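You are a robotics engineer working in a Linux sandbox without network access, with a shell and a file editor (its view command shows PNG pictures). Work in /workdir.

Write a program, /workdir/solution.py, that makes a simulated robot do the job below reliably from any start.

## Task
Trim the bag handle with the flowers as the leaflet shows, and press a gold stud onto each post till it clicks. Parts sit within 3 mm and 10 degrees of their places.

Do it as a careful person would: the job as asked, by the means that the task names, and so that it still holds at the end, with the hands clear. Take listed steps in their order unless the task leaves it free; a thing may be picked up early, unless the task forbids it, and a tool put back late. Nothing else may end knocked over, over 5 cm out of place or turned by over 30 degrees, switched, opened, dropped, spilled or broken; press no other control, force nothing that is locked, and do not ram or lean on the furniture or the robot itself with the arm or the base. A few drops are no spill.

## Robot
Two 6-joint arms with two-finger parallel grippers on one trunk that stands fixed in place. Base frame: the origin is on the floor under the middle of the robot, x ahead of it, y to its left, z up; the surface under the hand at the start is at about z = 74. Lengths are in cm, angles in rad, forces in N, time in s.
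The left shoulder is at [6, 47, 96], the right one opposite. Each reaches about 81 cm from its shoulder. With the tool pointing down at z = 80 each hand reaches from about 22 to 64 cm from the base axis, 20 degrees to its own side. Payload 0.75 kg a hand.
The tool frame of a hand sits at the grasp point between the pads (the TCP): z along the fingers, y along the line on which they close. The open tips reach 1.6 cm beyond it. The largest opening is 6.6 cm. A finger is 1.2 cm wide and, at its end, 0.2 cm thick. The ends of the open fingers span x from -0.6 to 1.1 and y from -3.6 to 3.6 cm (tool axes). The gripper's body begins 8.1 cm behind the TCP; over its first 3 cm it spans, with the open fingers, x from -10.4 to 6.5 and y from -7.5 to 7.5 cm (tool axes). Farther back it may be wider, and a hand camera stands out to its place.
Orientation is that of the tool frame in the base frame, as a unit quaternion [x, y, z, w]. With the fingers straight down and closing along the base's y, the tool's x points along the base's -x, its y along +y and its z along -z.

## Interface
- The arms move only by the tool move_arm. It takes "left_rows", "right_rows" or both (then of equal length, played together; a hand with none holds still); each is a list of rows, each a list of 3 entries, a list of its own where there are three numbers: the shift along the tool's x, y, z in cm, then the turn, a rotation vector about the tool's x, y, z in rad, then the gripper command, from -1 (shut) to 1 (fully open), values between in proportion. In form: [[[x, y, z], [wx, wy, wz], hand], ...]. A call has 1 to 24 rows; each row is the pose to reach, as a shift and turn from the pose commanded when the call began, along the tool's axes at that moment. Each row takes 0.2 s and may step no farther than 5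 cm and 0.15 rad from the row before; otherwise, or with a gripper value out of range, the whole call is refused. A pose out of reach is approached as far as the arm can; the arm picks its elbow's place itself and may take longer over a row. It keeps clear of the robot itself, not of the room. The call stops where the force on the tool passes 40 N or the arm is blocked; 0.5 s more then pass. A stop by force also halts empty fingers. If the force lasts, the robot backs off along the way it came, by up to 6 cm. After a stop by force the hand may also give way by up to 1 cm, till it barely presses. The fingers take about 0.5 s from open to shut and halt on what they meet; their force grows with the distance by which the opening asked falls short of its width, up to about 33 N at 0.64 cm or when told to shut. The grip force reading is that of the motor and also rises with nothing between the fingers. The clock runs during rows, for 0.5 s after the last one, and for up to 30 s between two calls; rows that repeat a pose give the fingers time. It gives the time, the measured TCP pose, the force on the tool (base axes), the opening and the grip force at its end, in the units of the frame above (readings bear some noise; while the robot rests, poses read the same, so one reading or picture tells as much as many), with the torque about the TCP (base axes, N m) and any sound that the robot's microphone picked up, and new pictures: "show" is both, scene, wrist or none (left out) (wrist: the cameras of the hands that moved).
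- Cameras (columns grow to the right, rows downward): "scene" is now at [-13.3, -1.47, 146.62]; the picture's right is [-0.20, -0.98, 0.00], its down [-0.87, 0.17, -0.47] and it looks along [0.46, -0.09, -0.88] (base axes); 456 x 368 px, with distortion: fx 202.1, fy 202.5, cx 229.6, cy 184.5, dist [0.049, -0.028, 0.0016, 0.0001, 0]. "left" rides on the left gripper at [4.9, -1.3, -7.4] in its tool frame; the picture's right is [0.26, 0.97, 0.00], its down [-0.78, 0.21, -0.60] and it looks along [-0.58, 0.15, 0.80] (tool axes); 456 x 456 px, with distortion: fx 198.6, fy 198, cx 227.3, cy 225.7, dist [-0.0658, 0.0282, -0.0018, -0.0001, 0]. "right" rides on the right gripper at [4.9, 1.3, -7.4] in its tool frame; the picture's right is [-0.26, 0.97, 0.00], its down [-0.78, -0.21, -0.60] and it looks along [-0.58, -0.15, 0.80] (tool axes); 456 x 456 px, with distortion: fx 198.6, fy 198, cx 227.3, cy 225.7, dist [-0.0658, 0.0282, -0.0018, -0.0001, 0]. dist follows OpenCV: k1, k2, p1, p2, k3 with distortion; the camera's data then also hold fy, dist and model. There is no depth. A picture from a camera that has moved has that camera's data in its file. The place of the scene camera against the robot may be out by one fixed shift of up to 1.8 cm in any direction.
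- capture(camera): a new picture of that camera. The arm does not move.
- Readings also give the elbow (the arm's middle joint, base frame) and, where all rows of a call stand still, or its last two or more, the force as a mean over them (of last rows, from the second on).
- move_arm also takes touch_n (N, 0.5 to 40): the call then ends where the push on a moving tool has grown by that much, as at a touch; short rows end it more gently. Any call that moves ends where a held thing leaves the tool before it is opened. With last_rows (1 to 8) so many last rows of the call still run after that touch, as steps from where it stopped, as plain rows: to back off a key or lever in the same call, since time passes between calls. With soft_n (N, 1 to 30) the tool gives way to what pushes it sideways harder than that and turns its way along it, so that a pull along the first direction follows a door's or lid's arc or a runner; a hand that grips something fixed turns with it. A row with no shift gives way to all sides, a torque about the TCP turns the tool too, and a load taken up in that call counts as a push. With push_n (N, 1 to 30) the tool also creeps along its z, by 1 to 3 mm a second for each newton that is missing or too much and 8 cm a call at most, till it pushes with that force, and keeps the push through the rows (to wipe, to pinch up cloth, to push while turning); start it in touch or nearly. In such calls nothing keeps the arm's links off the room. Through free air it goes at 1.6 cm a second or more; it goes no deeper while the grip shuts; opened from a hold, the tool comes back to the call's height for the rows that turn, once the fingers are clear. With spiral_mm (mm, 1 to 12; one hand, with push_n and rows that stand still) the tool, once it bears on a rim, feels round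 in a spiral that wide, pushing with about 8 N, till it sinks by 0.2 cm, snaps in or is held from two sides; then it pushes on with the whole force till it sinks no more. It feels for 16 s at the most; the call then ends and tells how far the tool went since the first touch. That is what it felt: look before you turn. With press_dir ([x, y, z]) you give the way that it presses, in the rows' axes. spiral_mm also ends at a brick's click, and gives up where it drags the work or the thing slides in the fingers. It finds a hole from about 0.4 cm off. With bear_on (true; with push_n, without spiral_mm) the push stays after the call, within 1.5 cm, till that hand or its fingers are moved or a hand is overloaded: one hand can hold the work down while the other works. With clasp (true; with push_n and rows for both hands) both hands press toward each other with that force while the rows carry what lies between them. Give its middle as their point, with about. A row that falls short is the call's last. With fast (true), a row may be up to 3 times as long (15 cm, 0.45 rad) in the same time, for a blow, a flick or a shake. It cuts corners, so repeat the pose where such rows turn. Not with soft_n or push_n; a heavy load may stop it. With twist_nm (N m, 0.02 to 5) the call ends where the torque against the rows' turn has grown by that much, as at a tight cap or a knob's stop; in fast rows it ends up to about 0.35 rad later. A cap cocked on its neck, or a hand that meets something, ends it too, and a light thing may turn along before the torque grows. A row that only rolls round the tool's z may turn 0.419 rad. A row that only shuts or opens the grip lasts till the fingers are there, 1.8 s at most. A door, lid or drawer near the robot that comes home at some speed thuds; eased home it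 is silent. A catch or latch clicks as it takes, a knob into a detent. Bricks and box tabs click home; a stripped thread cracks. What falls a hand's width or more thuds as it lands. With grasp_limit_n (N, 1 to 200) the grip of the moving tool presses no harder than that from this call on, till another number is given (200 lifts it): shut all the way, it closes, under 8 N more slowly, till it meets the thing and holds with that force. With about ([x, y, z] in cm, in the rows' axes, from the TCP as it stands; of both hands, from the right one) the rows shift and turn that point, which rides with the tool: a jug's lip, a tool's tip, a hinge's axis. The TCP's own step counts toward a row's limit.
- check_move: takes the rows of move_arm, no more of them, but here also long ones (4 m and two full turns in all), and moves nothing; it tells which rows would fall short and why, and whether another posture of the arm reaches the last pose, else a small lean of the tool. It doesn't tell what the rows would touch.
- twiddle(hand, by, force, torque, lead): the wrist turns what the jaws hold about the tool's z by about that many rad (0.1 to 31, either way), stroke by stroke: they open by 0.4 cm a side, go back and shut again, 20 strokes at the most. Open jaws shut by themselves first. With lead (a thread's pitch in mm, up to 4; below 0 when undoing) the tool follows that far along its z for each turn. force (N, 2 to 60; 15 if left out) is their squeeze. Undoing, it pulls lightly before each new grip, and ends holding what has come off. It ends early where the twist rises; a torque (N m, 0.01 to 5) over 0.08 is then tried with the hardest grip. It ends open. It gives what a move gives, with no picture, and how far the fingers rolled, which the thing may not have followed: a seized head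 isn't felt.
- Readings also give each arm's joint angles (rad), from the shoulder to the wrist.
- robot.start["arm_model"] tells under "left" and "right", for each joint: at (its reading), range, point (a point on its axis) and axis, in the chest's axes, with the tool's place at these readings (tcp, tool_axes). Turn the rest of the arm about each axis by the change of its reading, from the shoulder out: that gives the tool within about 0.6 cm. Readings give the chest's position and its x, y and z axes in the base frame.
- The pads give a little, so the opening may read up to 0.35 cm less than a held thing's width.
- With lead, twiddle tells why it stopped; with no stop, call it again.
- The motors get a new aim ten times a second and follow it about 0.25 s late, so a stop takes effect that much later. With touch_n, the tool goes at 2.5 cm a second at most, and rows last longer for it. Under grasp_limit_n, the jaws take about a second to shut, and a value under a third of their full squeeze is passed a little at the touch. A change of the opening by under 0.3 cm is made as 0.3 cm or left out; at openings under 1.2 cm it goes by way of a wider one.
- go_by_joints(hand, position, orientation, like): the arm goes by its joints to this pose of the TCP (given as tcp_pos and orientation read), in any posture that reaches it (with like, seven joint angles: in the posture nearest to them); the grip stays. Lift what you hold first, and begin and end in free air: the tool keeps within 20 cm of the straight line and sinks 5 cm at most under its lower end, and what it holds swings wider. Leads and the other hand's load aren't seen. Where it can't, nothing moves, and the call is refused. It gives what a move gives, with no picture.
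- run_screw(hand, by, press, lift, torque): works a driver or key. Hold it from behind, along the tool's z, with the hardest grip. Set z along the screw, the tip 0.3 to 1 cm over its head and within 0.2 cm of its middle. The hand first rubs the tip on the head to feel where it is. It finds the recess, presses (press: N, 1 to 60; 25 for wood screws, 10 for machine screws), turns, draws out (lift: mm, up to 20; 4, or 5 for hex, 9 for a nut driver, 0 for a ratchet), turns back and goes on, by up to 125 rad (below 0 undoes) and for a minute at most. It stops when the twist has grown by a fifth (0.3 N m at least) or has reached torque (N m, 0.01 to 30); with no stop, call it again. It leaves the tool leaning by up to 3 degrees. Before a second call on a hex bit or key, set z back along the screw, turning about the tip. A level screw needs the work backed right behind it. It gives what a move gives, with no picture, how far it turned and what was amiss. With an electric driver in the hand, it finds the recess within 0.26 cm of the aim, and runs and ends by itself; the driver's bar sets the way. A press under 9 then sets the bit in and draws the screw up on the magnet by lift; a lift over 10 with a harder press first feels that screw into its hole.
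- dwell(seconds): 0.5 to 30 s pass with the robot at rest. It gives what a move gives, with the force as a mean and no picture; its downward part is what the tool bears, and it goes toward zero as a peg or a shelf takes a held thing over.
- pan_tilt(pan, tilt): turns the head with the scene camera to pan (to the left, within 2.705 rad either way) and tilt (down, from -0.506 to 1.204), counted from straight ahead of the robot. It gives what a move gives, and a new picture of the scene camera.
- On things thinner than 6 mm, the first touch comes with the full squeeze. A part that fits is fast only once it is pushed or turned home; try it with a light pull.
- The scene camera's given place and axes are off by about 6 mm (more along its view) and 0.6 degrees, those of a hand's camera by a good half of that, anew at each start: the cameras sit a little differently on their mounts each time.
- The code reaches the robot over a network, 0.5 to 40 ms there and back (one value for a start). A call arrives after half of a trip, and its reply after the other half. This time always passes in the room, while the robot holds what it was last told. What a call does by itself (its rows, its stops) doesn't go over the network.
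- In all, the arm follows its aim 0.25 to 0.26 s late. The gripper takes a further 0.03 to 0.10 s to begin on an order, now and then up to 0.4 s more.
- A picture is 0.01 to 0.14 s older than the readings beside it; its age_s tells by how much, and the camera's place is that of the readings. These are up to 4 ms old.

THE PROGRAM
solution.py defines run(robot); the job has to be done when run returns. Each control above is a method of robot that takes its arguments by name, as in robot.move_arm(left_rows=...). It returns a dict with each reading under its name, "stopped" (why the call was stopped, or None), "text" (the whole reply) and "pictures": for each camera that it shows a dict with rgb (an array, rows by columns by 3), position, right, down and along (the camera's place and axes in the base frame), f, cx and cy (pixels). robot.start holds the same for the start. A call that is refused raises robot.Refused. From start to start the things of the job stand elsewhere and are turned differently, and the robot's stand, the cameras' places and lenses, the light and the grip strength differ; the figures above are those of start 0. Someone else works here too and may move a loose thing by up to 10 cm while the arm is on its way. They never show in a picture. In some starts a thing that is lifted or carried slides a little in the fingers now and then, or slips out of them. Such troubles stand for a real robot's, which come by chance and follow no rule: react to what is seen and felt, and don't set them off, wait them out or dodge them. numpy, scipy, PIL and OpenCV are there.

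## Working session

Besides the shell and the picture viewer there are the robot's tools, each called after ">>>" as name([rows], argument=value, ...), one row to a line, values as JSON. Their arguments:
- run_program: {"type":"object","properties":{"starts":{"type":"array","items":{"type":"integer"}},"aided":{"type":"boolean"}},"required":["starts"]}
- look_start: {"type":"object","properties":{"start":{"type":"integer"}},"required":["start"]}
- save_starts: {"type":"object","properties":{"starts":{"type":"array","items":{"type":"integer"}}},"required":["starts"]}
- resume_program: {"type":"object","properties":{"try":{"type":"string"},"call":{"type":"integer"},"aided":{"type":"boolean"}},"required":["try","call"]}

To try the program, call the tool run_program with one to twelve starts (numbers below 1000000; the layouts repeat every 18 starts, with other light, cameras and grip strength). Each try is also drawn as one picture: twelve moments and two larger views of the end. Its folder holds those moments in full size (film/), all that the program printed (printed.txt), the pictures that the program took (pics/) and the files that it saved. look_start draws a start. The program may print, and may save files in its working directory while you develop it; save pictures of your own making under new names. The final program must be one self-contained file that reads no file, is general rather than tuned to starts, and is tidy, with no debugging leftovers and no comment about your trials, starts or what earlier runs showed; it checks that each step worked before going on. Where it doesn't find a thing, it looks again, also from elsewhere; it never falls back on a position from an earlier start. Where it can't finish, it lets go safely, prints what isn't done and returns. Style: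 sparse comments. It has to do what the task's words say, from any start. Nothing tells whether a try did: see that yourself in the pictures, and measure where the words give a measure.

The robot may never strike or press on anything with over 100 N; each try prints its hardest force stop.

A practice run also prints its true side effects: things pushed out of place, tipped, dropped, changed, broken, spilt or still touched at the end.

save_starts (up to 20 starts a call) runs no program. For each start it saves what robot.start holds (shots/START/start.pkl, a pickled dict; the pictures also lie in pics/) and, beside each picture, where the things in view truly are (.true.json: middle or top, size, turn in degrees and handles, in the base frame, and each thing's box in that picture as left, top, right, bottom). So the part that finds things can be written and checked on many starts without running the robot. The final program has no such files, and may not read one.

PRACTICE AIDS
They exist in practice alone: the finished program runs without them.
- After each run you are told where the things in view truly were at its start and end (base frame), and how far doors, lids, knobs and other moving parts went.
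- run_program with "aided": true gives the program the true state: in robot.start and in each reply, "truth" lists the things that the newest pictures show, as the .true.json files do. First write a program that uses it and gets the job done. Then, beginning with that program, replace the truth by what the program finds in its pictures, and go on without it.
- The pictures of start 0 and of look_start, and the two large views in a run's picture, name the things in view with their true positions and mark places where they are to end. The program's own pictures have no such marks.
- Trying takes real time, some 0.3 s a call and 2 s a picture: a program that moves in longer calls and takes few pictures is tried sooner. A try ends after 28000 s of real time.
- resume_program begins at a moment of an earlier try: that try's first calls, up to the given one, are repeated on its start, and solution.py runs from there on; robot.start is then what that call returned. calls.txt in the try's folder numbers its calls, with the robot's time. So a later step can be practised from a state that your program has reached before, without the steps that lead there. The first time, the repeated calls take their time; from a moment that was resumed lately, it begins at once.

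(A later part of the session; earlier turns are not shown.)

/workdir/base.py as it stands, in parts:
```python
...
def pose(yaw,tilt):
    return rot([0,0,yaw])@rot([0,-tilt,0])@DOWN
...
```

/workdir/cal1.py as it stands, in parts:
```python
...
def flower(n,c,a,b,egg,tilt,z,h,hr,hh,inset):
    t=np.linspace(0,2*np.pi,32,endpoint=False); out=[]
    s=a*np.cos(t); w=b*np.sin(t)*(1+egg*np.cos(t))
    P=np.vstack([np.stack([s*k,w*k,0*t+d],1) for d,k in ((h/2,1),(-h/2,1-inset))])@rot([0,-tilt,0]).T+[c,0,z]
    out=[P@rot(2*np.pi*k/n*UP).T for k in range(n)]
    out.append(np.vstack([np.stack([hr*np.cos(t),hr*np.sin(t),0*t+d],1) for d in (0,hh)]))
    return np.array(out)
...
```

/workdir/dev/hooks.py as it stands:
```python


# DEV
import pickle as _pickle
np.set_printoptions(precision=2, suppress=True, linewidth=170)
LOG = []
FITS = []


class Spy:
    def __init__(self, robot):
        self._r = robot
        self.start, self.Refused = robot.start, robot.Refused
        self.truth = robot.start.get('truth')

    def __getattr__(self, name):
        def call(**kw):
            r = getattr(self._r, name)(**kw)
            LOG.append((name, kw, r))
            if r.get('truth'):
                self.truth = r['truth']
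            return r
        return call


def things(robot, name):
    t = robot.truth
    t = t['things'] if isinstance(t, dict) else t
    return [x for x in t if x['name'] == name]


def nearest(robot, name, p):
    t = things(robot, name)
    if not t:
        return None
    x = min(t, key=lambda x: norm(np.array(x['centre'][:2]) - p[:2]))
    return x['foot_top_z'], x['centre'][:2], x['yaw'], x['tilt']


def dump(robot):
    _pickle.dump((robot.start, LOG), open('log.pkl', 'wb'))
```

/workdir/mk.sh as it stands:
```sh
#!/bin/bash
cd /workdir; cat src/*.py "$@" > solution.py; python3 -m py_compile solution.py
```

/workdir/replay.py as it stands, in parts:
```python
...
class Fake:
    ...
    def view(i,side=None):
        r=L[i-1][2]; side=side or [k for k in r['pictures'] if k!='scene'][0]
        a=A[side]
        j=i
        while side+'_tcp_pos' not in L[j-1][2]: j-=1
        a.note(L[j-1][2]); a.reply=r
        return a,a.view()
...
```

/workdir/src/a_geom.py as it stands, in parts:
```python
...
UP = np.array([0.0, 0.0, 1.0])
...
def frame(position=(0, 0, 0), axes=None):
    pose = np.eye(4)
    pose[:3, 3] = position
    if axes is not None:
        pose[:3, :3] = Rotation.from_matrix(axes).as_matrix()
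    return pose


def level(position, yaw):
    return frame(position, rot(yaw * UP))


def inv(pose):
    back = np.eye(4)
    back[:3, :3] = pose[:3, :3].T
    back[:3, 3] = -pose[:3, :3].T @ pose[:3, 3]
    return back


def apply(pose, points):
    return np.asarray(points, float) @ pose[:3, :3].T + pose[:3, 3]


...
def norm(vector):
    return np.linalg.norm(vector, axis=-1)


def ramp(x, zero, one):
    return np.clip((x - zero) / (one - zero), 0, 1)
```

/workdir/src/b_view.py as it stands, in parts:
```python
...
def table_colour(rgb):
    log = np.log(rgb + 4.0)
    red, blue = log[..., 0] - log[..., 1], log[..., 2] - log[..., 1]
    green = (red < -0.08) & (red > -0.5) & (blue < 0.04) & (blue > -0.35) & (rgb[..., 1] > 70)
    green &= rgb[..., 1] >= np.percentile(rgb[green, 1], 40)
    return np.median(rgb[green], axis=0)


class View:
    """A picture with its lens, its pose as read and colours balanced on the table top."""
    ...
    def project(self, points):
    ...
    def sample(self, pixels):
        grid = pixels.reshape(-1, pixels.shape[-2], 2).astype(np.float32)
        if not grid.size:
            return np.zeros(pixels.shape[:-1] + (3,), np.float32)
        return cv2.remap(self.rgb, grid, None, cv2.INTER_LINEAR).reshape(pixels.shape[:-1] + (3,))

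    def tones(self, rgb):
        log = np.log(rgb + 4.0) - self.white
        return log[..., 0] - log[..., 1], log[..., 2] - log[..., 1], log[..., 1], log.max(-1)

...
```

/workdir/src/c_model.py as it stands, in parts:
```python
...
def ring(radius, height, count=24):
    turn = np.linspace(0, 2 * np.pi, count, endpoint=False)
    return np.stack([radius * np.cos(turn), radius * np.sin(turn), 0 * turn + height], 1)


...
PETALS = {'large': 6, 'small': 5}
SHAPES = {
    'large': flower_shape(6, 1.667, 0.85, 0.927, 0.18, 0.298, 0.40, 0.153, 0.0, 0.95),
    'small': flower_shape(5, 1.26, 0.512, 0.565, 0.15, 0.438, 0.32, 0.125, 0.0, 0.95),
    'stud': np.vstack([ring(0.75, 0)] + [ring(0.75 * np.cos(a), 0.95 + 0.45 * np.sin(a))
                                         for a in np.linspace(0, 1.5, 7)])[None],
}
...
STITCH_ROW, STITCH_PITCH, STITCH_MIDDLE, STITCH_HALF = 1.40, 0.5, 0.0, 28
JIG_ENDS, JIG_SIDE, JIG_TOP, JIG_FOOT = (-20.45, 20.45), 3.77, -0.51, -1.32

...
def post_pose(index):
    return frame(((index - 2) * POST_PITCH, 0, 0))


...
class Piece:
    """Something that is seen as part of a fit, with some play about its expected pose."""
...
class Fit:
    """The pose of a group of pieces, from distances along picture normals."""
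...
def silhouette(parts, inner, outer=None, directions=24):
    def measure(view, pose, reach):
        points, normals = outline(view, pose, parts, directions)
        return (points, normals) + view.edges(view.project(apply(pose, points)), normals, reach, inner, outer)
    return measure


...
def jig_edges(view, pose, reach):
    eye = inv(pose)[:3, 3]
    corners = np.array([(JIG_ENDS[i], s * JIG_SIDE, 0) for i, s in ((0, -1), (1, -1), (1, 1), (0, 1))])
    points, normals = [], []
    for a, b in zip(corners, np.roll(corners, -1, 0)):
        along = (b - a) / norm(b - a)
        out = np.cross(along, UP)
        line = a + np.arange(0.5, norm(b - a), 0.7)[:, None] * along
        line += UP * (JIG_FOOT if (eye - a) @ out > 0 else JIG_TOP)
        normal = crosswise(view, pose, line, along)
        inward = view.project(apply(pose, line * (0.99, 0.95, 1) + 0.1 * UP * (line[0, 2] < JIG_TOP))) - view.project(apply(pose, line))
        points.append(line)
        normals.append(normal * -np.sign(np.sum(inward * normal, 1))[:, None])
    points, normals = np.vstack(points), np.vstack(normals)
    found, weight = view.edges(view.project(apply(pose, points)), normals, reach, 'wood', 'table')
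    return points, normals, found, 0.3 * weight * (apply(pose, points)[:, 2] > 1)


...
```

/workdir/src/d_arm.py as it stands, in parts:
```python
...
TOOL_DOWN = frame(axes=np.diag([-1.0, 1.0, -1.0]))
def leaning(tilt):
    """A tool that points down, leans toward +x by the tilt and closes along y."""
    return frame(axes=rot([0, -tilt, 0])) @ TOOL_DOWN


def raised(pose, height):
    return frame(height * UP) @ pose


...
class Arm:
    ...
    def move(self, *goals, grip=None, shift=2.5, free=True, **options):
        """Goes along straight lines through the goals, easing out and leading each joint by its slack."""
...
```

>>> run_program(starts=[8], aided=true)

```text
start 8: the program ran to its end; ended at 169 s after 101 calls; force stops 0; side effects: none; picture: runs/012_start8/film.png
truly, at the start (base frame, cm): large flower middle [41.0, 17.0, 75.8], turned -47.0 degrees; large flower middle [33.6, 22.1, 75.8], turned -98.0 degrees; large flower middle [40.0, 9.1, 75.8], turned -30.0 degrees; large flower middle [31.5, 6.2, 75.8], turned -64.0 degrees; large flower middle [32.6, 14.2, 75.8], turned -81.0 degrees; small flower middle [32.3, -22.3, 75.8], turned -84.0 degrees; small flower middle [38.2, -26.8, 75.8], turned -33.0 degrees; small flower middle [33.5, -15.8, 75.8], turned -101.0 degrees; small flower middle [39.4, -20.3, 75.8], turned -50.0 degrees; small flower middle [31.0, -28.8, 75.8], turned -67.0 degrees; press stud middle [25.1, -12.3, 74.7], turned 109.0 degrees; press stud middle [33.8, 39.2, 74.7], turned 19.0 degrees; press stud middle [38.6, -7.6, 74.7], turned -106.0 degrees; press stud middle [29.1, -9.4, 74.7], turned -6.0 degrees; large peg board middle [36.5, 13.6, 75.0], turned -98.0 degrees; bag handle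 middle [49.5, 2.0, 75.9], turned -90.0 degrees
truly, at the end (base frame, cm): large flower middle [41.0, 17.0, 75.8], turned -47.0 degrees; large flower middle [33.6, 22.1, 75.8], turned -98.0 degrees; large flower middle [40.0, 9.1, 75.8], turned -30.0 degrees; large flower middle [31.5, 6.2, 75.8], turned -64.0 degrees; large flower middle [32.6, 14.2, 75.8], turned -81.0 degrees; small flower middle [32.3, -22.3, 75.8], turned -84.0 degrees; small flower middle [38.2, -26.8, 75.8], turned -33.0 degrees; small flower middle [33.5, -15.8, 75.8], turned -101.0 degrees; small flower middle [39.4, -20.3, 75.8], turned -50.0 degrees; small flower middle [31.0, -28.8, 75.8], turned -67.0 degrees; press stud middle [49.4, -9.1, 76.7], turned 111.0 degrees; press stud middle [33.8, 39.2, 74.7], turned 19.0 degrees; press stud middle [49.5, 2.1, 76.9], turned -108.0 degrees; press stud middle [49.5, -3.5, 76.9], turned -3.0 degrees; bag handle middle [49.5, 2.1, 75.9], turned -90.0 degrees; small peg board middle [35.5, -22.9, 75.0], turned -101.0 degrees

78 6 rel [  0.29  -0.18   6.39   1.88   1.03 121.74] ([81.9, 83.3], [49.3, -9.4], 109.0, 0) [49.6, 2.1] [-5.2, -3.6, 0.5]
79 3.2 rel [ -0.15   0.04   3.6    0.41  -0.36 124.21] ([79.1, 80.5], [49.5, -9.0], 111.0, 2) [49.6, 2.1] [-3.2, -3.0, 0.9]
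80 2.2 rel [  0.03  -0.     2.46   0.3   -0.11 124.33] ([77.9, 79.4], [49.5, -9.1], 112.0, 1) [49.6, 2.1] [0.4, -0.1, 1.3]
81 1.8 rel [ -0.09  -0.03   1.74   0.26  -0.1  124.48] ([77.2, 78.7], [49.5, -9.0], 112.0, 2) [49.6, 2.1] [-3.7, -3.4, 0.3]
82 1.55 rel [ -0.    -0.13   1.46  -0.2    0.05 124.52] ([76.9, 78.4], [49.4, -9.1], 112.0, 2) [49.6, 2.1] [-4.2, -4.4, 0.5]
83 set rel [ -0.02   0.08   0.92   0.11  -0.02 124.7 ] ([76.3, 77.8], [49.4, -9.1], 112.0, 2) ([], [0.7, 1.4, 1.9], None)
86 ([76.2, 77.7], [49.4, -9.1], 110.0, 0)
87 3.2 rel [ -0.01  -0.06   3.26  -0.09  -0.15 124.59] ([76.2, 77.7], [49.4, -9.1], 110.0, 0)
88 2.8 rel [ -0.03  -0.17   2.9    0.09   0.12 124.52] ([76.2, 77.7], [49.4, -9.1], 110.0, 0)
89 2.5 rel [ -0.16  -0.05   2.66   0.43   0.02 124.51] ([76.2, 77.7], [49.4, -9.1], 110.0, 0)
91 2 rel [  0.02  -0.06   2.27  -0.15  -0.27 124.33] ([76.2, 77.7], [49.4, -9.1], 110.0, 2) ([], [-0.6, -0.6, 5.0], [-0.57, -0.45, 4.66]) lead [-0.  3.  4.  3. -2. -2.]
92 6 rel [ -0.01  -0.05   2.26   0.03  -0.39 124.58] ([76.2, 77.7], [49.4, -9.1], 111.0, 1) ([], [-2.7, -3.3, 10.5], [-2.01, -2.02, 9.97]) lead [-0. 13.  2.  4.  6.  2.]
93 10 rel [ -0.01  -0.06   2.26   0.07  -0.26 124.56] ([76.2, 77.7], [49.4, -9.1], 111.0, 1) ([], [-0.4, -0.8, 12.7], [0.04, -0.35, 13.01]) lead [ 0. 20.  8.  2.  5.  3.]
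94 14 rel [  0.05  -0.14   2.18  -0.17  -0.18 124.58] ([76.0, 77.7], [49.4, -9.1], 111.0, 8) ([], [-1.3, 0.1, 6.8], [-1.82, -2.08, 16.23]) lead [-0. 28.  9.  4.  6.  2.]
95 18 rel [  0.1   -0.29   1.93  -0.57   0.2  124.62] ([75.8, 77.5], [49.4, -9.1], 110.0, 9) ([], [-0.8, -1.1, 20.7], [-0.9, -1.05, 20.57]) lead [ 0. 33. 15.  0.  1.  4.]
96 22 rel [  0.07  -0.29   1.91  -0.38   0.01 124.68] ([75.8, 77.5], [49.4, -9.1], 110.0, 9) ([], [-0.6, -0.5, 27.2], [-1.61, -1.64, 26.11]) lead [-1. 47. 13.  3.  5.  4.]
97 26 rel [  0.03  -0.29   1.92  -0.34   0.05 124.71] ([75.8, 77.5], [49.4, -9.1], 110.0, 9) ([], [-1.5, -1.2, 33.3], [-1.23, -1.42, 31.77]) lead [-1. 54. 20.  3.  4.  4.]
98 30 rel [  0.08  -0.33   1.9   -0.5    0.14 124.69] ([75.8, 77.5], [49.3, -9.1], 110.0, 11) ([], [-2.8, -3.1, 31.2], [-2.14, -1.91, 31.94]) lead [-1. 64. 20.  1.  5.  5.]
100 end [49.53 -9.09 82.58] ([75.9, 77.5], [49.4, -9.1], 111.0, 6)
```

```bash
cd /workdir && cut -c1-330 runs/012_start8/printed.txt | sed 's/  */ /g' | grep -v share | head -48
```

```text
===== [38.6, -7.6, 74.7] -106.0
opening 1.36 ([76.6, 78.0], [38.5, -7.8], -107.0, 0)
held 0.7083333333333334 [-0.06 -0. 0.17 0.18 -0.23 0.24] [0.08 0.02 0.08 0.57 1.67 0.01]
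12 6 rel [ 0.39 0.11 6.27 1.61 1.94 121.6 ] ([81.6, 83.0], [49.7, 1.6], -106.0, 0) [49.5, 2.0] [-5.1, -5.9, 0.5]
13 3.2 rel [ 0.12 0.19 3.48 0.38 -0.11 124.2 ] ([78.7, 80.3], [49.8, 1.9], -104.0, 2) [49.5, 2.0] [-1.7, -1.7, 0.9]
14 2.2 rel [ 0.16 0.09 2.26 0.3 -0.07 124.46] ([77.6, 79.1], [49.6, 1.8], -103.0, 2) [49.5, 2.0] [-0.2, 0.4, 0.2]
15 1.8 rel [ 0.22 -0.08 1.71 -0.32 0.13 124.67] ([77.0, 78.5], [49.5, 1.8], -103.0, 2) [49.5, 2.0] [-4.9, -5.3, 0.5]
16 1.55 rel [ -0.06 0.07 1.74 0.47 -0.12 124.61] ([77.0, 78.5], [49.6, 2.0], -103.0, 2) [49.5, 2.0] [0.7, 0.6, 0.4]
17 set rel [ -0.08 0.04 1.34 0.73 -0.14 124.52] ([76.6, 78.1], [49.7, 2.2], -104.0, 2) ([], [-0.5, -2.1, 5.2], None)
20 ([76.2, 77.7], [49.6, 2.1], -108.0, 0)
21 3.2 rel [ 0.12 -0.06 3.08 0.06 0.09 123.81] ([76.2, 77.7], [49.6, 2.1], -108.0, 0)
22 2.8 rel [ 0.17 0.1 2.8 -0.17 -0.31 124.32] ([76.2, 77.7], [49.6, 2.1], -108.0, 0)
23 2.5 rel [ 0.24 -0. 2.33 -0.07 -0.22 124.5 ] ([76.2, 77.7], [49.6, 2.1], -108.0, 0)
25 2 rel [ 0.07 0.08 2.33 0.07 -0.04 124.26] ([76.2, 77.7], [49.6, 2.1], -108.0, 0) ([], [-0.8, -3.3, 3.8], [-1.68, -3.05, 3.17]) lead [ 0. 2. 6. 2. 0. -2.]
26 6 rel [ -0.02 0.14 2.3 0.48 0.13 124.33] ([76.2, 77.7], [49.6, 2.1], -107.0, 0) ([], [-0.8, -0.2, 7.3], [-0.44, -1.08, 7.73]) lead [ 1. 9. 13. -3. 7. 0.]
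27 10 rel [ -0.04 0.15 2.28 0.49 0.18 124.22] ([76.2, 77.7], [49.6, 2.2], -107.0, 1) ([], [-3.1, -3.7, 12.1], [-2.92, -4.49, 13.31]) lead [ 1. 17. 20. -2. 8. -1.]
28 14 rel [ -0.04 0.19 2.26 0.66 -0.09 124.34] ([76.2, 77.7], [49.6, 2.1], -107.0, 2) ([], [-2.0, -2.3, 16.7], [-1.33, -1.82, 16.97]) lead [ 1. 30. 15. 1. 19. -1.]
29 18 rel [ 0.07 0.13 2. 0.3 0.12 124.22] ([75.9, 77.5], [49.6, 2.1], -107.0, 2) (['heard: snap'], [1.4, 1.0, 19.6], [2.32, 1.71, 18.87]) lead [ 2. 32. 27. 0. 14. -2.]
30 22 rel [ 0.05 0.07 2. 0. 0. 124.3 ] ([76.0, 77.4], [49.6, 2.1], -107.0, 0) ([], [-5.7, -7.3, 23.9], [-5.57, -7.69, 23.05]) lead [ 1. 45. 32. 3. 7. -1.]
31 26 rel [ 0.06 0.08 2.01 0.12 0.09 124.32] ([76.0, 77.4], [49.6, 2.1], -107.0, 0) ([], [-5.7, -6.2, 29.1], [-4.67, -6.21, 29.39]) lead [ 1. 54. 36. 2. 11. 0.]
32 30 rel [ 0.06 0.07 2. 0. -0.04 124.29] ([76.0, 77.4], [49.6, 2.1], -107.0, 0) ([], [-2.6, -2.0, 32.7], [-2.04, -2.32, 31.28]) lead [ 0. 64. 40. 5. 12. -1.]
34 end [49.78 2.45 83.44] ([76.1, 77.6], [49.6, 2.1], -107.0, 0)
===== [29.1, -9.4, 74.7] -6.0
opening 1.36 ([76.8, 78.2], [29.1, -9.5], -7.0, 0)
held 0.6666666666666666 [-0.03 -0.03 0.16 0.04 -0.17 0.04] [0.07 0.02 0.08 0.57 1.69 0.01]
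45 6 rel [ 0.64 -0.16 6.3 1.71 1.16 121.76] ([81.7, 83.1], [49.5, -4.1], -7.0, 0) [49.6, 2.1] [-4.6, -5.2, 0.3]
46 3.2 rel [ 0.25 0.15 3.27 0.05 0.11 124.18] ([78.6, 80.1], [49.7, -3.7], -4.0, 2) [49.6, 2.1] [-5.0, -4.9, 0.9]
47 2.2 rel [ 0.2 -0.06 2.12 -0.48 0.25 124.13] ([77.4, 78.9], [49.5, -3.7], -4.0, 2) [49.6, 2.1] [-2.3, -2.0, 1.4]
48 1.8 rel [ 0.15 -0.08 1.63 -0.29 0.4 124.39] ([77.0, 78.5], [49.5, -3.6], -4.0, 2) [49.6, 2.1] [-2.7, -3.3, 1.1]
49 1.55 rel [ -0.03 0.12 1.62 0.3 -0.31 124.23] ([77.0, 78.5], [49.6, -3.4], -4.0, 2) [49.6, 2.1] [-3.6, -3.6, 1.0]
50 set rel [ -0.15 0.13 1.19 1.03 -0.28 124.43] ([76.5, 78.1], [49.7, -3.4], -4.0, 6) ([], [-0.3, -0.4, 5.3], None)
53 ([76.2, 77.7], [49.6, -3.5], -2.0, 0)
54 3.2 rel [ 0.06 0.03 3.24 0. 0.25 124.29] ([76.2, 77.7], [49.6, -3.5], -2.0, 0)
55 2.8 rel [ -0.03 -0.03 2.73 0.54 -0.08 124.54] ([76.2, 77.7], [49.6, -3.5], -2.0, 0)
56 2.5 rel [ 0.27 0.11 2.75 -0.08 -0.27 124.34] ([76.2, 77.7], [49.6, -3.5], -2.0, 0)
58 2 rel [ -0.04 0.09 2.32 0.41 0. 124.26] ([76.2, 77.7], [49.5, -3.5], -2.0, 0) ([], [2.6, 3.1, 4.7], [1.79, 1.6, 3.46]) lead [-0. 2. 4. -2. 6. -2.]
59 6 rel [ -0.07 0.13 2.3 0.38 0.05 124.18] ([76.2, 77.7], [49.5, -3.5], -3.0, 1) ([], [-1.5, -2.2, 6.9], [0.9, 0.89, 9.08]) lead [-0. 8. 14. 1. 2. -5.]
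60 10 rel [ -0.07 0.07 2.27 0.28 0.04 124.08] ([76.2, 77.7], [49.5, -3.5], -3.0, 0) ([], [2.7, 2.5, 12.4], [3.02, 3.1, 13.19]) lead [-1. 17. 17. 0. 7. -6.]
61 14 rel [ -0.07 0.07 2.27 0.12 0.11 124.41] ([76.2, 77.7], [49.5, -3.5], -3.0, 0) ([], [0.9, 1.1, 16.5], [0.61, 0.65, 15.75]) lead [-0. 25. 24. -1. 3. 1.]
62 18 rel [ -0.03 0.09 2.17 0.2 -0.03 124.4 ] ([76.1, 77.6], [49.5, -3.5], -3.0, 0) (['heard: snap'], [-1.8, -2.2, 18.0], [-1.72, -2.2, 17.96]) lead [ 0. 31. 28. 0. 8. 1.]
63 22 rel [ -0.05 0.09 2.17 0.33 -0.14 124.43] ([76.1, 77.6], [49.6, -3.5], -3.0, 0) ([], [-0.3, 0.3, 23.4], [0.21, -0.06, 23.8]) lead [-0. 43. 27. 3. 12. -0.]
64 26 rel [ -0.05 0.08 2.18 0.34 -0.15 124.43] ([76.1, 77.6], [49.6, -3.5], -3.0, 0) ([], [0.2, -0.7, 29.4], [0.57, 0.15, 28.87]) lead [-1. 52. 33. 3. 14. -0.]
65 30 rel [ -0.05 0.08 2.18 0.23 -0.03 124.41] ([76.1, 77.6], [49.5, -3.5], -3.0, 0) ([], [-2.9, -3.2, 28.3], [-2.49, -3.33, 27.29]) lead [-1. 60. 38. 2. 12. -0.]
67 end [49.86 -3.29 82.97] ([76.1, 77.6], [49.6, -3.5], -3.0, 0)
===== [25.1, -12.3, 74.7] 109.0
opening 1.36 ([76.6, 78.0], [25.1, -12.4], 109.0, 0)
held 0.7083333333333334 [-0.05 -0.05 -0.15 0.14 -0.05 -0.33] [0.06 0.02 0.09 0.57 1.7 0.01]
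78 6 rel [ 0.29 -0.18 6.39 1.88 1.03 121.74] ([81.9, 83.3], [49.3, -9.4], 109.0, 0) [49.6, 2.1] [-5.2, -3.6, 0.5]
```

```bash
cd /workdir && cat > src/e_find.py <<'E'


# ---------------------------------------------------------------- finding things

TABLE, PEG, STRAP = 74.0, 75.4, 75.35
SEAT = {'large': 0.0, 'small': 0.3, 'stud': 0.8}
RADIUS = {'large': 2.5, 'small': 1.75, 'stud': 0.75}
CELL = 0.2
GRID = np.stack(np.meshgrid(np.arange(15, 85, CELL), np.arange(-55, 65, CELL), [0.0], indexing='ij'), -1)[:, :, 0]


def on_plane(view, pixels, height):
    rays = view.rays(pixels) @ view.pose[:3, :3].T
    return view.pose[:3, 3] + rays * ((height - view.pose[2, 3]) / np.minimum(rays[..., 2], -1e-3))[..., None]


def seen_at(view, points):
    return view.project(apply(inv(view.pose), points))


def from_above(view, height):
    """The picture laid onto a level plane; black where it doesn't show that plane."""
    points = apply(inv(view.pose), GRID + height * UP)
    return view.sample(view.project(points)) * (points[..., 2:] > 0.45 * norm(points)[..., None])


def disc(outer, inner=-1.0):
    span = CELL * np.arange(-int(outer / CELL), int(outer / CELL) + 1)
    radius = np.hypot(span, span[:, None])
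    mask = (radius <= outer) & (radius > inner)
    return (mask / mask.sum()).astype(np.float32)


def around(values, kernel):
    return cv2.filter2D(values.astype(np.float32), -1, kernel)


def peaks(score, least, apart):
    score, found = score.copy(), []
    while score.max() > least and len(found) < 12:
        at = np.unravel_index(score.argmax(), score.shape)
        found.append((float(score[at]), GRID[at]))
        score[norm(GRID - GRID[at]) < apart] = 0
    return found


def find_handle(view):
    """The handle's pose from the long brown jig and the red tab at one end of it."""
    rgb = from_above(view, STRAP - 0.5)
    red, blue, _, light = view.tones(rgb)
    brown = cv2.morphologyEx(((red > 0.22) & (red - blue > 0.6) & (light > -1.6)).astype(np.uint8), cv2.MORPH_CLOSE, np.ones((7, 7)))
    count, labels = cv2.connectedComponents(cv2.morphologyEx(brown, cv2.MORPH_OPEN, np.ones((23, 23))))
    for k in range(1, count):
        corners = cv2.boxPoints(cv2.minAreaRect(GRID[labels == k][:, :2].astype(np.float32)))
        width, length = sorted(np.diff(corners[:3], axis=0), key=norm)
        if abs(norm(length) - 2 * JIG_END) < 4 and abs(norm(width) - 2 * JIG_SIDE) < 4:
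            poses = [level(np.r_[corners.mean(0), STRAP], np.arctan2(*way[::-1])) for way in (length, -length)]
            tab = np.linspace((15.5, 0, 0), (18, 0, 0), 10)
            return max(poses, key=lambda pose: view.tones(view.sample(seen_at(view, apply(pose, tab))))[0].mean())
    return None


def find_back(view, handle):
    """For each column of the grid, the x at which the free table ends behind the jig."""
    taken = view.like('table', from_above(view, TABLE)) < 0.3
    jig = apply(inv(handle), GRID)
    taken &= (GRID[..., 0] > handle[0, 3]) & ((abs(jig[..., 0]) > JIG_END + 1.5) | (abs(jig[..., 1]) > JIG_SIDE + 0.8))
    taken = cv2.morphologyEx(taken.astype(np.uint8), cv2.MORPH_OPEN, np.ones((25, 15)))
    return np.where(taken.any(0), GRID[taken.argmax(0), 0, 0], GRID[-1, 0, 0])


def find_flowers(view, kind, colour):
    """Scores and places of patches of the colour that are as large as the flower."""
    like = view.like(colour, from_above(view, PEG + 0.45))
    radius = RADIUS[kind]
    score = around(like, disc(0.8 * radius)) - around(like, disc(radius + 1.0, radius + 0.3))
    outer = around(like, disc(0.85 * radius, 0.7 * radius)) if kind == 'large' else 1
    return [(s, p + PEG * UP) for s, p in peaks(np.minimum(score, outer), 0.3, 3)]


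def find_studs(view, handle):
    """Scores and places of small golden spots on the table."""
    rgb = from_above(view, TABLE + 0.7)
    red, blue, _, light = view.tones(rgb)
    jig = apply(inv(handle), GRID)
    gold = ramp(red - blue, 0.0, 0.55) * ramp(blue, -0.1, -0.3) * ramp(red, 0.6, 0.4) * ramp(light, -1.8, -1.3)
    gold *= (abs(jig[..., 0]) > JIG_END) | (abs(jig[..., 1]) > JIG_SIDE)
    table = around(view.like('table', rgb), disc(1.9, 1.2))
    score = (around(gold, disc(0.6)) - around(gold, disc(1.9, 1.2))) * ramp(table, 0.3, 0.6)
    return [(s, p + TABLE * UP) for s, p in peaks(score, 0.15, 2)]


def petal_turn(view, kind, colour, pose):
    """The turn about its own axis at which a flower at this pose has a petal."""
    rims = np.array([ring(share * RADIUS[kind], 0.65 * share, 120) for share in (0.7, 0.8, 0.9, 1.0)])
    like = view.like(colour, view.sample(seen_at(view, apply(pose, rims)))).sum(0)
    return np.angle(like @ np.exp(2j * np.pi * PETALS[kind] * np.arange(120) / 120)) / PETALS[kind]


def fit_part(view, kind, colour, guess, sigma, reaches=(8, 6, 4, 3, 2, 2), spin=0.0):
    piece = Piece(silhouette(SHAPES[kind], colour, directions=48 if kind == 'stud' else 24), level((0, 0, 0), spin))
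    fit = Fit(view, guess, sigma, [piece], reaches)
    fit.share = piece.share
    return fit


def fit_handle(view, guess, index, stacks, sigma, reaches):
    """Fits jig, stitches, posts and the flowers on them; the guess and the result are the foot of one post."""
    back = inv(post_pose(index))
    pieces = [Piece(jig_edges, back, (0.1, 0.1, 0.02, 0.002, 0.001, 0.004)), Piece(stitches, back)]
    for k, stack in enumerate(stacks):
        if not stack:
            pieces.append(Piece(bare_post, back @ post_pose(k)))
        for kind, colour in stack[:2]:
            pieces.append(Piece(silhouette(SHAPES[kind], colour), raised(back @ post_pose(k), SEAT[kind]),
                                (0.04, 0.04, 0.04, 0.03, 0.03, 0.08)))
    return Fit(view, guess, sigma, pieces, reaches)
E
sed -i 's/^JIG_ENDS, JIG_SIDE, JIG_TOP, JIG_FOOT = (-20.45, 20.45),/JIG_END, JIG_SIDE, JIG_TOP, JIG_FOOT = 20.45,/; s/corners = np.array(\[(JIG_ENDS\[i\], s \* JIG_SIDE, 0) for i, s in ((0, -1), (1, -1), (1, 1), (0, 1))\])/corners = np.array([(-1, -1, 0), (1, -1, 0), (1, 1, 0), (-1, 1, 0)]) * (JIG_END, JIG_SIDE, 0)/' src/c_model.py
cat > dev/exp4.py <<'E'


def run(robot):
    robot = Spy(robot)
    arms = Arm(robot, 'left'), Arm(robot, 'right')
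    for a, s in zip(arms, (1, -1)):
        a.move(frame((30, 38 * s, 104)) @ TOOL_DOWN)
    r = robot.pan_tilt(pan=0.0, tilt=0.93)
    table = table_colour(r['pictures']['scene']['rgb'].astype(float))
    handle = find_handle(View(r['pictures']['scene'], table))
    if handle is None:
        handle = level((54, 2, 75), -np.pi / 2)
    for a, s in zip(arms, (1, -1)):
        for x, y, h, t in [(handle[0, 3], handle[1, 3] + 11 * s, -.5, .5), (40, 22 * s, 0, .1), (34, 0, -.5, .2)]:
            a.move(level((x, y, 75), h * s) @ leaning(t) @ frame((-1, 0, -20)), show='wrist')
        a.move(frame((30, 38 * s, 104)) @ TOOL_DOWN)
    dump(robot)
E
./mk.sh dev/hooks.py dev/exp4.py
```

```text
(no output)
```

>>> run_program(starts=[2,7,10,12,14,16], aided=true)

```text
start 2: the program ran to its end; ended at 36 s after 11 calls; force stops 0; side effects: none; picture: runs/013_start2/film.png
truly, at the start (base frame, cm): large flower middle [47.8, 35.8, 75.8], turned -30.0 degrees; large flower middle [39.3, 38.5, 75.8], turned -81.0 degrees; large flower middle [49.0, 27.9, 75.8], turned -13.0 degrees; large flower middle [41.8, 22.7, 75.8], turned -47.0 degrees; large flower middle [40.5, 30.6, 75.8], turned -64.0 degrees; small flower middle [43.6, -18.4, 75.8], turned -75.0 degrees; small flower middle [50.2, -21.8, 75.8], turned -24.0 degrees; small flower middle [43.8, -11.8, 75.8], turned -92.0 degrees; small flower middle [50.4, -15.3, 75.8], turned -41.0 degrees; small flower middle [43.4, -24.9, 75.8], turned -58.0 degrees; press stud middle [41.0, -6.0, 74.7], turned -38.0 degrees; press stud middle [33.5, 34.1, 74.7], turned -9.0 degrees; press stud middle [36.9, -0.4, 74.7], turned -110.0 degrees; press stud middle [42.2, 14.0, 74.7], turned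 -170.0 degrees; press stud middle [49.4, 0.0, 74.7], turned -7.0 degrees; large peg board middle [44.5, 31.2, 75.0], turned -81.0 degrees
truly, at the end (base frame, cm): large flower middle [47.8, 35.8, 75.8], turned -30.0 degrees; large flower middle [39.3, 38.5, 75.8], turned -81.0 degrees; large flower middle [49.0, 27.9, 75.8], turned -13.0 degrees; large flower middle [41.8, 22.7, 75.8], turned -47.0 degrees; large flower middle [40.5, 30.6, 75.8], turned -64.0 degrees; small flower middle [43.6, -18.4, 75.8], turned -75.0 degrees; small flower middle [50.2, -21.8, 75.8], turned -24.0 degrees; small flower middle [43.8, -11.8, 75.8], turned -92.0 degrees; small flower middle [50.4, -15.3, 75.8], turned -41.0 degrees; small flower middle [43.4, -24.9, 75.8], turned -58.0 degrees; press stud middle [41.0, -6.0, 74.7], turned -38.0 degrees; press stud middle [36.9, -0.4, 74.7], turned -110.0 degrees; press stud middle [42.2, 14.0, 74.7], turned -170.0 degrees; press stud middle [49.4, 0.0, 74.7], turned -7.0 degrees; letter c stamp middle [47.4, -43.7, 76.0], turned -90.0 degrees; large peg board middle [44.5, 31.2, 75.0], turned -81.0 degrees

start 7: the program ran to its end; ended at 34 s after 11 calls; force stops 0; side effects: none; picture: runs/013_start7/film.png
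truly, at the start (base frame, cm): large flower middle [36.8, 25.8, 75.8], turned -34.0 degrees; large flower middle [28.5, 29.0, 75.8], turned -85.0 degrees; large flower middle [37.6, 17.8, 75.8], turned -17.0 degrees; large flower middle [30.0, 13.1, 75.8], turned -51.0 degrees; large flower middle [29.2, 21.0, 75.8], turned -68.0 degrees; small flower middle [33.9, -18.4, 75.8], turned -66.0 degrees; small flower middle [40.9, -20.8, 75.8], turned -15.0 degrees; small flower middle [33.0, -11.9, 75.8], turned -83.0 degrees; small flower middle [40.1, -14.3, 75.8], turned -32.0 degrees; small flower middle [34.8, -24.9, 75.8], turned -49.0 degrees; press stud middle [29.2, -36.2, 74.7], turned -168.0 degrees; press stud middle [37.7, -2.2, 74.7], turned 51.0 degrees; press stud middle [22.5, -19.2, 74.7], turned -7.0 degrees; press stud middle [24.0, 3.3, 74.7], turned -126.0 degrees; large peg board middle [33.2, 21.4, 75.0], turned -85.0 degrees; small peg board middle [37.2, -17.9, 75.0], turned -83.0 degrees
truly, at the end (base frame, cm): large flower middle [36.8, 25.8, 75.8], turned -34.0 degrees; large flower middle [28.5, 29.0, 75.8], turned -85.0 degrees; large flower middle [37.6, 17.8, 75.8], turned -17.0 degrees; large flower middle [30.0, 13.1, 75.8], turned -51.0 degrees; large flower middle [29.2, 21.0, 75.8], turned -68.0 degrees; small flower middle [33.9, -18.4, 75.8], turned -66.0 degrees; small flower middle [40.9, -20.8, 75.8], turned -15.0 degrees; small flower middle [33.0, -11.9, 75.8], turned -83.0 degrees; small flower middle [40.1, -14.3, 75.8], turned -32.0 degrees; small flower middle [34.8, -24.9, 75.8], turned -49.0 degrees; press stud middle [29.2, -36.2, 74.7], turned -168.0 degrees; press stud middle [37.7, -2.2, 74.7], turned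 51.0 degrees; press stud middle [22.5, -19.2, 74.7], turned -7.0 degrees; letter c stamp middle [37.4, -48.7, 76.0], turned -90.0 degrees; letter e stamp middle [43.6, -48.7, 76.0], turned -90.0 degrees; letter a stamp middle [37.4, -53.9, 76.0], turned -90.0 degrees

start 10: the program ran to its end; ended at 35 s after 11 calls; force stops 0; side effects: none; picture: runs/013_start10/film.png
truly, at the start (base frame, cm): large flower middle [47.1, 26.1, 75.8], turned -32.0 degrees; large flower middle [38.6, 29.1, 75.8], turned -83.0 degrees; large flower middle [48.1, 18.2, 75.8], turned -15.0 degrees; large flower middle [40.7, 13.2, 75.8], turned -49.0 degrees; large flower middle [39.6, 21.1, 75.8], turned -66.0 degrees; small flower middle [41.6, -18.1, 75.8], turned -84.0 degrees; small flower middle [47.5, -22.6, 75.8], turned -33.0 degrees; small flower middle [42.8, -11.7, 75.8], turned -101.0 degrees; small flower middle [48.8, -16.1, 75.8], turned -50.0 degrees; small flower middle [40.4, -24.6, 75.8], turned -67.0 degrees; press stud middle [33.6, -16.7, 74.7], turned -157.0 degrees; press stud middle [31.8, 17.3, 74.7], turned -67.0 degrees; press stud middle [41.2, -0.8, 74.7], turned -142.0 degrees; press stud middle [47.4, 6.7, 74.7], turned 178.0 degrees; small peg board middle [44.8, -18.7, 75.0], turned -101.0 degrees; large peg board middle [43.6, 21.7, 75.0], turned -83.0 degrees
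truly, at the end (base frame, cm): large flower middle [47.1, 26.1, 75.8], turned -32.0 degrees; large flower middle [38.6, 29.1, 75.8], turned -83.0 degrees; large flower middle [48.1, 18.2, 75.8], turned -15.0 degrees; large flower middle [40.7, 13.2, 75.8], turned -49.0 degrees; large flower middle [39.6, 21.1, 75.8], turned -66.0 degrees; small flower middle [41.6, -18.1, 75.8], turned -84.0 degrees; small flower middle [47.5, -22.6, 75.8], turned -33.0 degrees; small flower middle [42.8, -11.7, 75.8], turned -101.0 degrees; small flower middle [48.8, -16.1, 75.8], turned -50.0 degrees; small flower middle [40.4, -24.6, 75.8], turned -67.0 degrees; press stud middle [33.6, -16.7, 74.7], turned -157.0 degrees; press stud middle [53.0, 1.5, 74.7], turned 123.0 degrees; press stud middle [31.8, 17.3, 74.7], turned -67.0 degrees; press stud middle [41.2, -0.8, 74.7], turned -142.0 degrees; press stud middle [47.4, 6.7, 74.7], turned 178.0 degrees; letter c stamp middle [47.4, -53.7, 76.0], turned -90.0 degrees

start 12: the program ran to its end; ended at 35 s after 11 calls; force stops 0; side effects: none; picture: runs/013_start12/film.png
truly, at the start (base frame, cm): large flower middle [42.9, 25.8, 75.8], turned -46.0 degrees; large flower middle [35.4, 30.8, 75.8], turned -97.0 degrees; large flower middle [41.9, 17.9, 75.8], turned -29.0 degrees; large flower middle [33.4, 14.9, 75.8], turned -63.0 degrees; large flower middle [34.4, 22.9, 75.8], turned -80.0 degrees; small flower middle [39.6, -12.7, 75.8], turned -83.0 degrees; small flower middle [45.6, -17.0, 75.8], turned -32.0 degrees; small flower middle [40.7, -6.2, 75.8], turned -100.0 degrees; small flower middle [46.7, -10.6, 75.8], turned -49.0 degrees; small flower middle [38.5, -19.2, 75.8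], turned -66.0 degrees; press stud middle [37.9, 7.6, 74.7], turned 148.0 degrees; press stud middle [61.3, 2.7, 74.7], turned -112.0 degrees; press stud middle [37.1, 2.1, 74.7], turned -98.0 degrees; press stud middle [41.0, -26.3, 74.7], turned 19.0 degrees; press stud middle [32.1, -5.7, 74.7], turned -147.0 degrees; small peg board middle [42.8, -13.2, 75.0], turned -100.0 degrees
truly, at the end (base frame, cm): large flower middle [42.9, 25.8, 75.8], turned -46.0 degrees; large flower middle [35.4, 30.8, 75.8], turned -97.0 degrees; large flower middle [41.9, 17.9, 75.8], turned -29.0 degrees; large flower middle [33.4, 14.9, 75.8], turned -63.0 degrees; large flower middle [34.4, 22.9, 75.8], turned -80.0 degrees; small flower middle [39.6, -12.7, 75.8], turned -83.0 degrees; small flower middle [45.6, -17.0, 75.8], turned -32.0 degrees; small flower middle [40.7, -6.2, 75.8], turned -100.0 degrees; small flower middle [46.7, -10.6, 75.8], turned -49.0 degrees; small flower middle [38.5, -19.2, 75.8], turned -66.0 degrees; press stud middle [37.9, 7.6, 74.7], turned 148.0 degrees; press stud middle [61.3, 2.7, 74.7], turned -112.0 degrees; press stud middle [37.1, 2.1, 74.7], turned -98.0 degrees; press stud middle [41.0, -26.3, 74.7], turned 19.0 degrees; press stud middle [32.1, -5.7, 74.7], turned -147.0 degrees; letter c stamp middle [42.4, -48.7, 76.0], turned -90.0 degrees

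start 14: the program ran to its end; ended at 36 s after 11 calls; force stops 0; side effects: none; picture: runs/013_start14/film.png
truly, at the start (base frame, cm): large flower middle [50.6, 22.6, 75.8], turned -47.0 degrees; large flower middle [43.2, 27.7, 75.8], turned -98.0 degrees; large flower middle [49.5, 14.7, 75.8], turned -30.0 degrees; large flower middle [41.0, 11.9, 75.8], turned -64.0 degrees; large flower middle [42.1, 19.8, 75.8], turned -81.0 degrees; small flower middle [42.8, -20.7, 75.8], turned -68.0 degrees; small flower middle [49.8, -23.3, 75.8], turned -17.0 degrees; small flower middle [42.2, -14.1, 75.8], turned -85.0 degrees; small flower middle [49.1, -16.8, 75.8], turned -34.0 degrees; small flower middle [43.5, -27.3, 75.8], turned -51.0 degrees; press stud middle [37.7, 34.6, 74.7], turned 67.0 degrees; press stud middle [38.0, -1.6, 74.7], turned -106.0 degrees; press stud middle [49.6, -4.2, 74.7], turned 179.0 degrees; press stud middle [34.1, 24.5, 74.7], turned -36.0 degrees; press stud middle [53.7, -4.1, 74.7], turned 90.0 degrees; large peg board middle [46.1, 19.2, 75.0], turned -98.0 degrees
truly, at the end (base frame, cm): large flower middle [50.6, 22.6, 75.8], turned -47.0 degrees; large flower middle [43.2, 27.7, 75.8], turned -98.0 degrees; large flower middle [49.5, 14.7, 75.8], turned -30.0 degrees; large flower middle [41.0, 11.9, 75.8], turned -64.0 degrees; large flower middle [42.1, 19.8, 75.8], turned -81.0 degrees; small flower middle [42.8, -20.7, 75.8], turned -68.0 degrees; small flower middle [49.8, -23.3, 75.8], turned -17.0 degrees; small flower middle [42.2, -14.1, 75.8], turned -85.0 degrees; small flower middle [49.1, -16.8, 75.8], turned -34.0 degrees; small flower middle [43.5, -27.3, 75.8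], turned -51.0 degrees; press stud middle [38.0, -1.6, 74.7], turned -106.0 degrees; press stud middle [49.6, -4.2, 74.7], turned 179.0 degrees; press stud middle [34.1, 24.5, 74.7], turned -36.0 degrees; press stud middle [53.7, -4.1, 74.7], turned 90.0 degrees; letter c stamp middle [47.4, -48.7, 76.0], turned -90.0 degrees; letter a stamp middle [47.4, -53.9, 76.0], turned -90.0 degrees

start 16: the program ran to its end; ended at 34 s after 11 calls; force stops 0; side effects: none; picture: runs/013_start16/film.png
truly, at the start (base frame, cm): large flower middle [40.1, 28.3, 75.8], turned -42.0 degrees; large flower middle [32.3, 32.6, 75.8], turned -93.0 degrees; large flower middle [39.7, 20.3, 75.8], turned -25.0 degrees; large flower middle [31.6, 16.7, 75.8], turned -59.0 degrees; large flower middle [31.9, 24.7, 75.8], turned -76.0 degrees; small flower middle [32.8, -17.6, 75.8], turned -77.0 degrees; small flower middle [39.3, -21.3, 75.8], turned -26.0 degrees; small flower middle [33.2, -11.0, 75.8], turned -94.0 degrees; small flower middle [39.7, -14.7, 75.8], turned -43.0 degrees; small flower middle [32.5, -24.2, 75.8], turned -60.0 degrees; press stud middle [23.0, 8.1, 74.7], turned 67.0 degrees; press stud middle [26.6, -10.1, 74.7], turned -71.0 degrees; press stud middle [54.9, 32.0, 74.7], turned -93.0 degrees; press stud middle [44.6, -3.9, 74.7], turned 46.0 degrees; press stud middle [27.6, 3.9, 74.7], turned -21.0 degrees; large peg board middle [35.9, 24.5, 75.0], turned -93.0 degrees
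truly, at the end (base frame, cm): large flower middle [40.1, 28.3, 75.8], turned -42.0 degrees; large flower middle [32.3, 32.6, 75.8], turned -93.0 degrees; large flower middle [39.7, 20.3, 75.8], turned -25.0 degrees; large flower middle [31.6, 16.7, 75.8], turned -59.0 degrees; large flower middle [31.9, 24.7, 75.8], turned -76.0 degrees; small flower middle [32.8, -17.6, 75.8], turned -77.0 degrees; small flower middle [39.3, -21.3, 75.8], turned -26.0 degrees; small flower middle [33.2, -11.0, 75.8], turned -94.0 degrees; small flower middle [39.7, -14.7, 75.8], turned -43.0 degrees; small flower middle [32.5, -24.2, 75.8], turned -60.0 degrees; press stud middle [26.6, -10.1, 74.7], turned -71.0 degrees; press stud middle [54.9, 32.0, 74.7], turned -93.0 degrees; press stud middle [44.6, -3.9, 74.7], turned 46.0 degrees; press stud middle [27.6, 3.9, 74.7], turned -21.0 degrees; letter c stamp middle [37.4, -48.7, 76.0], turned -90.0 degrees; large peg board middle [35.9, 24.5, 75.0], turned -93.0 degrees
```

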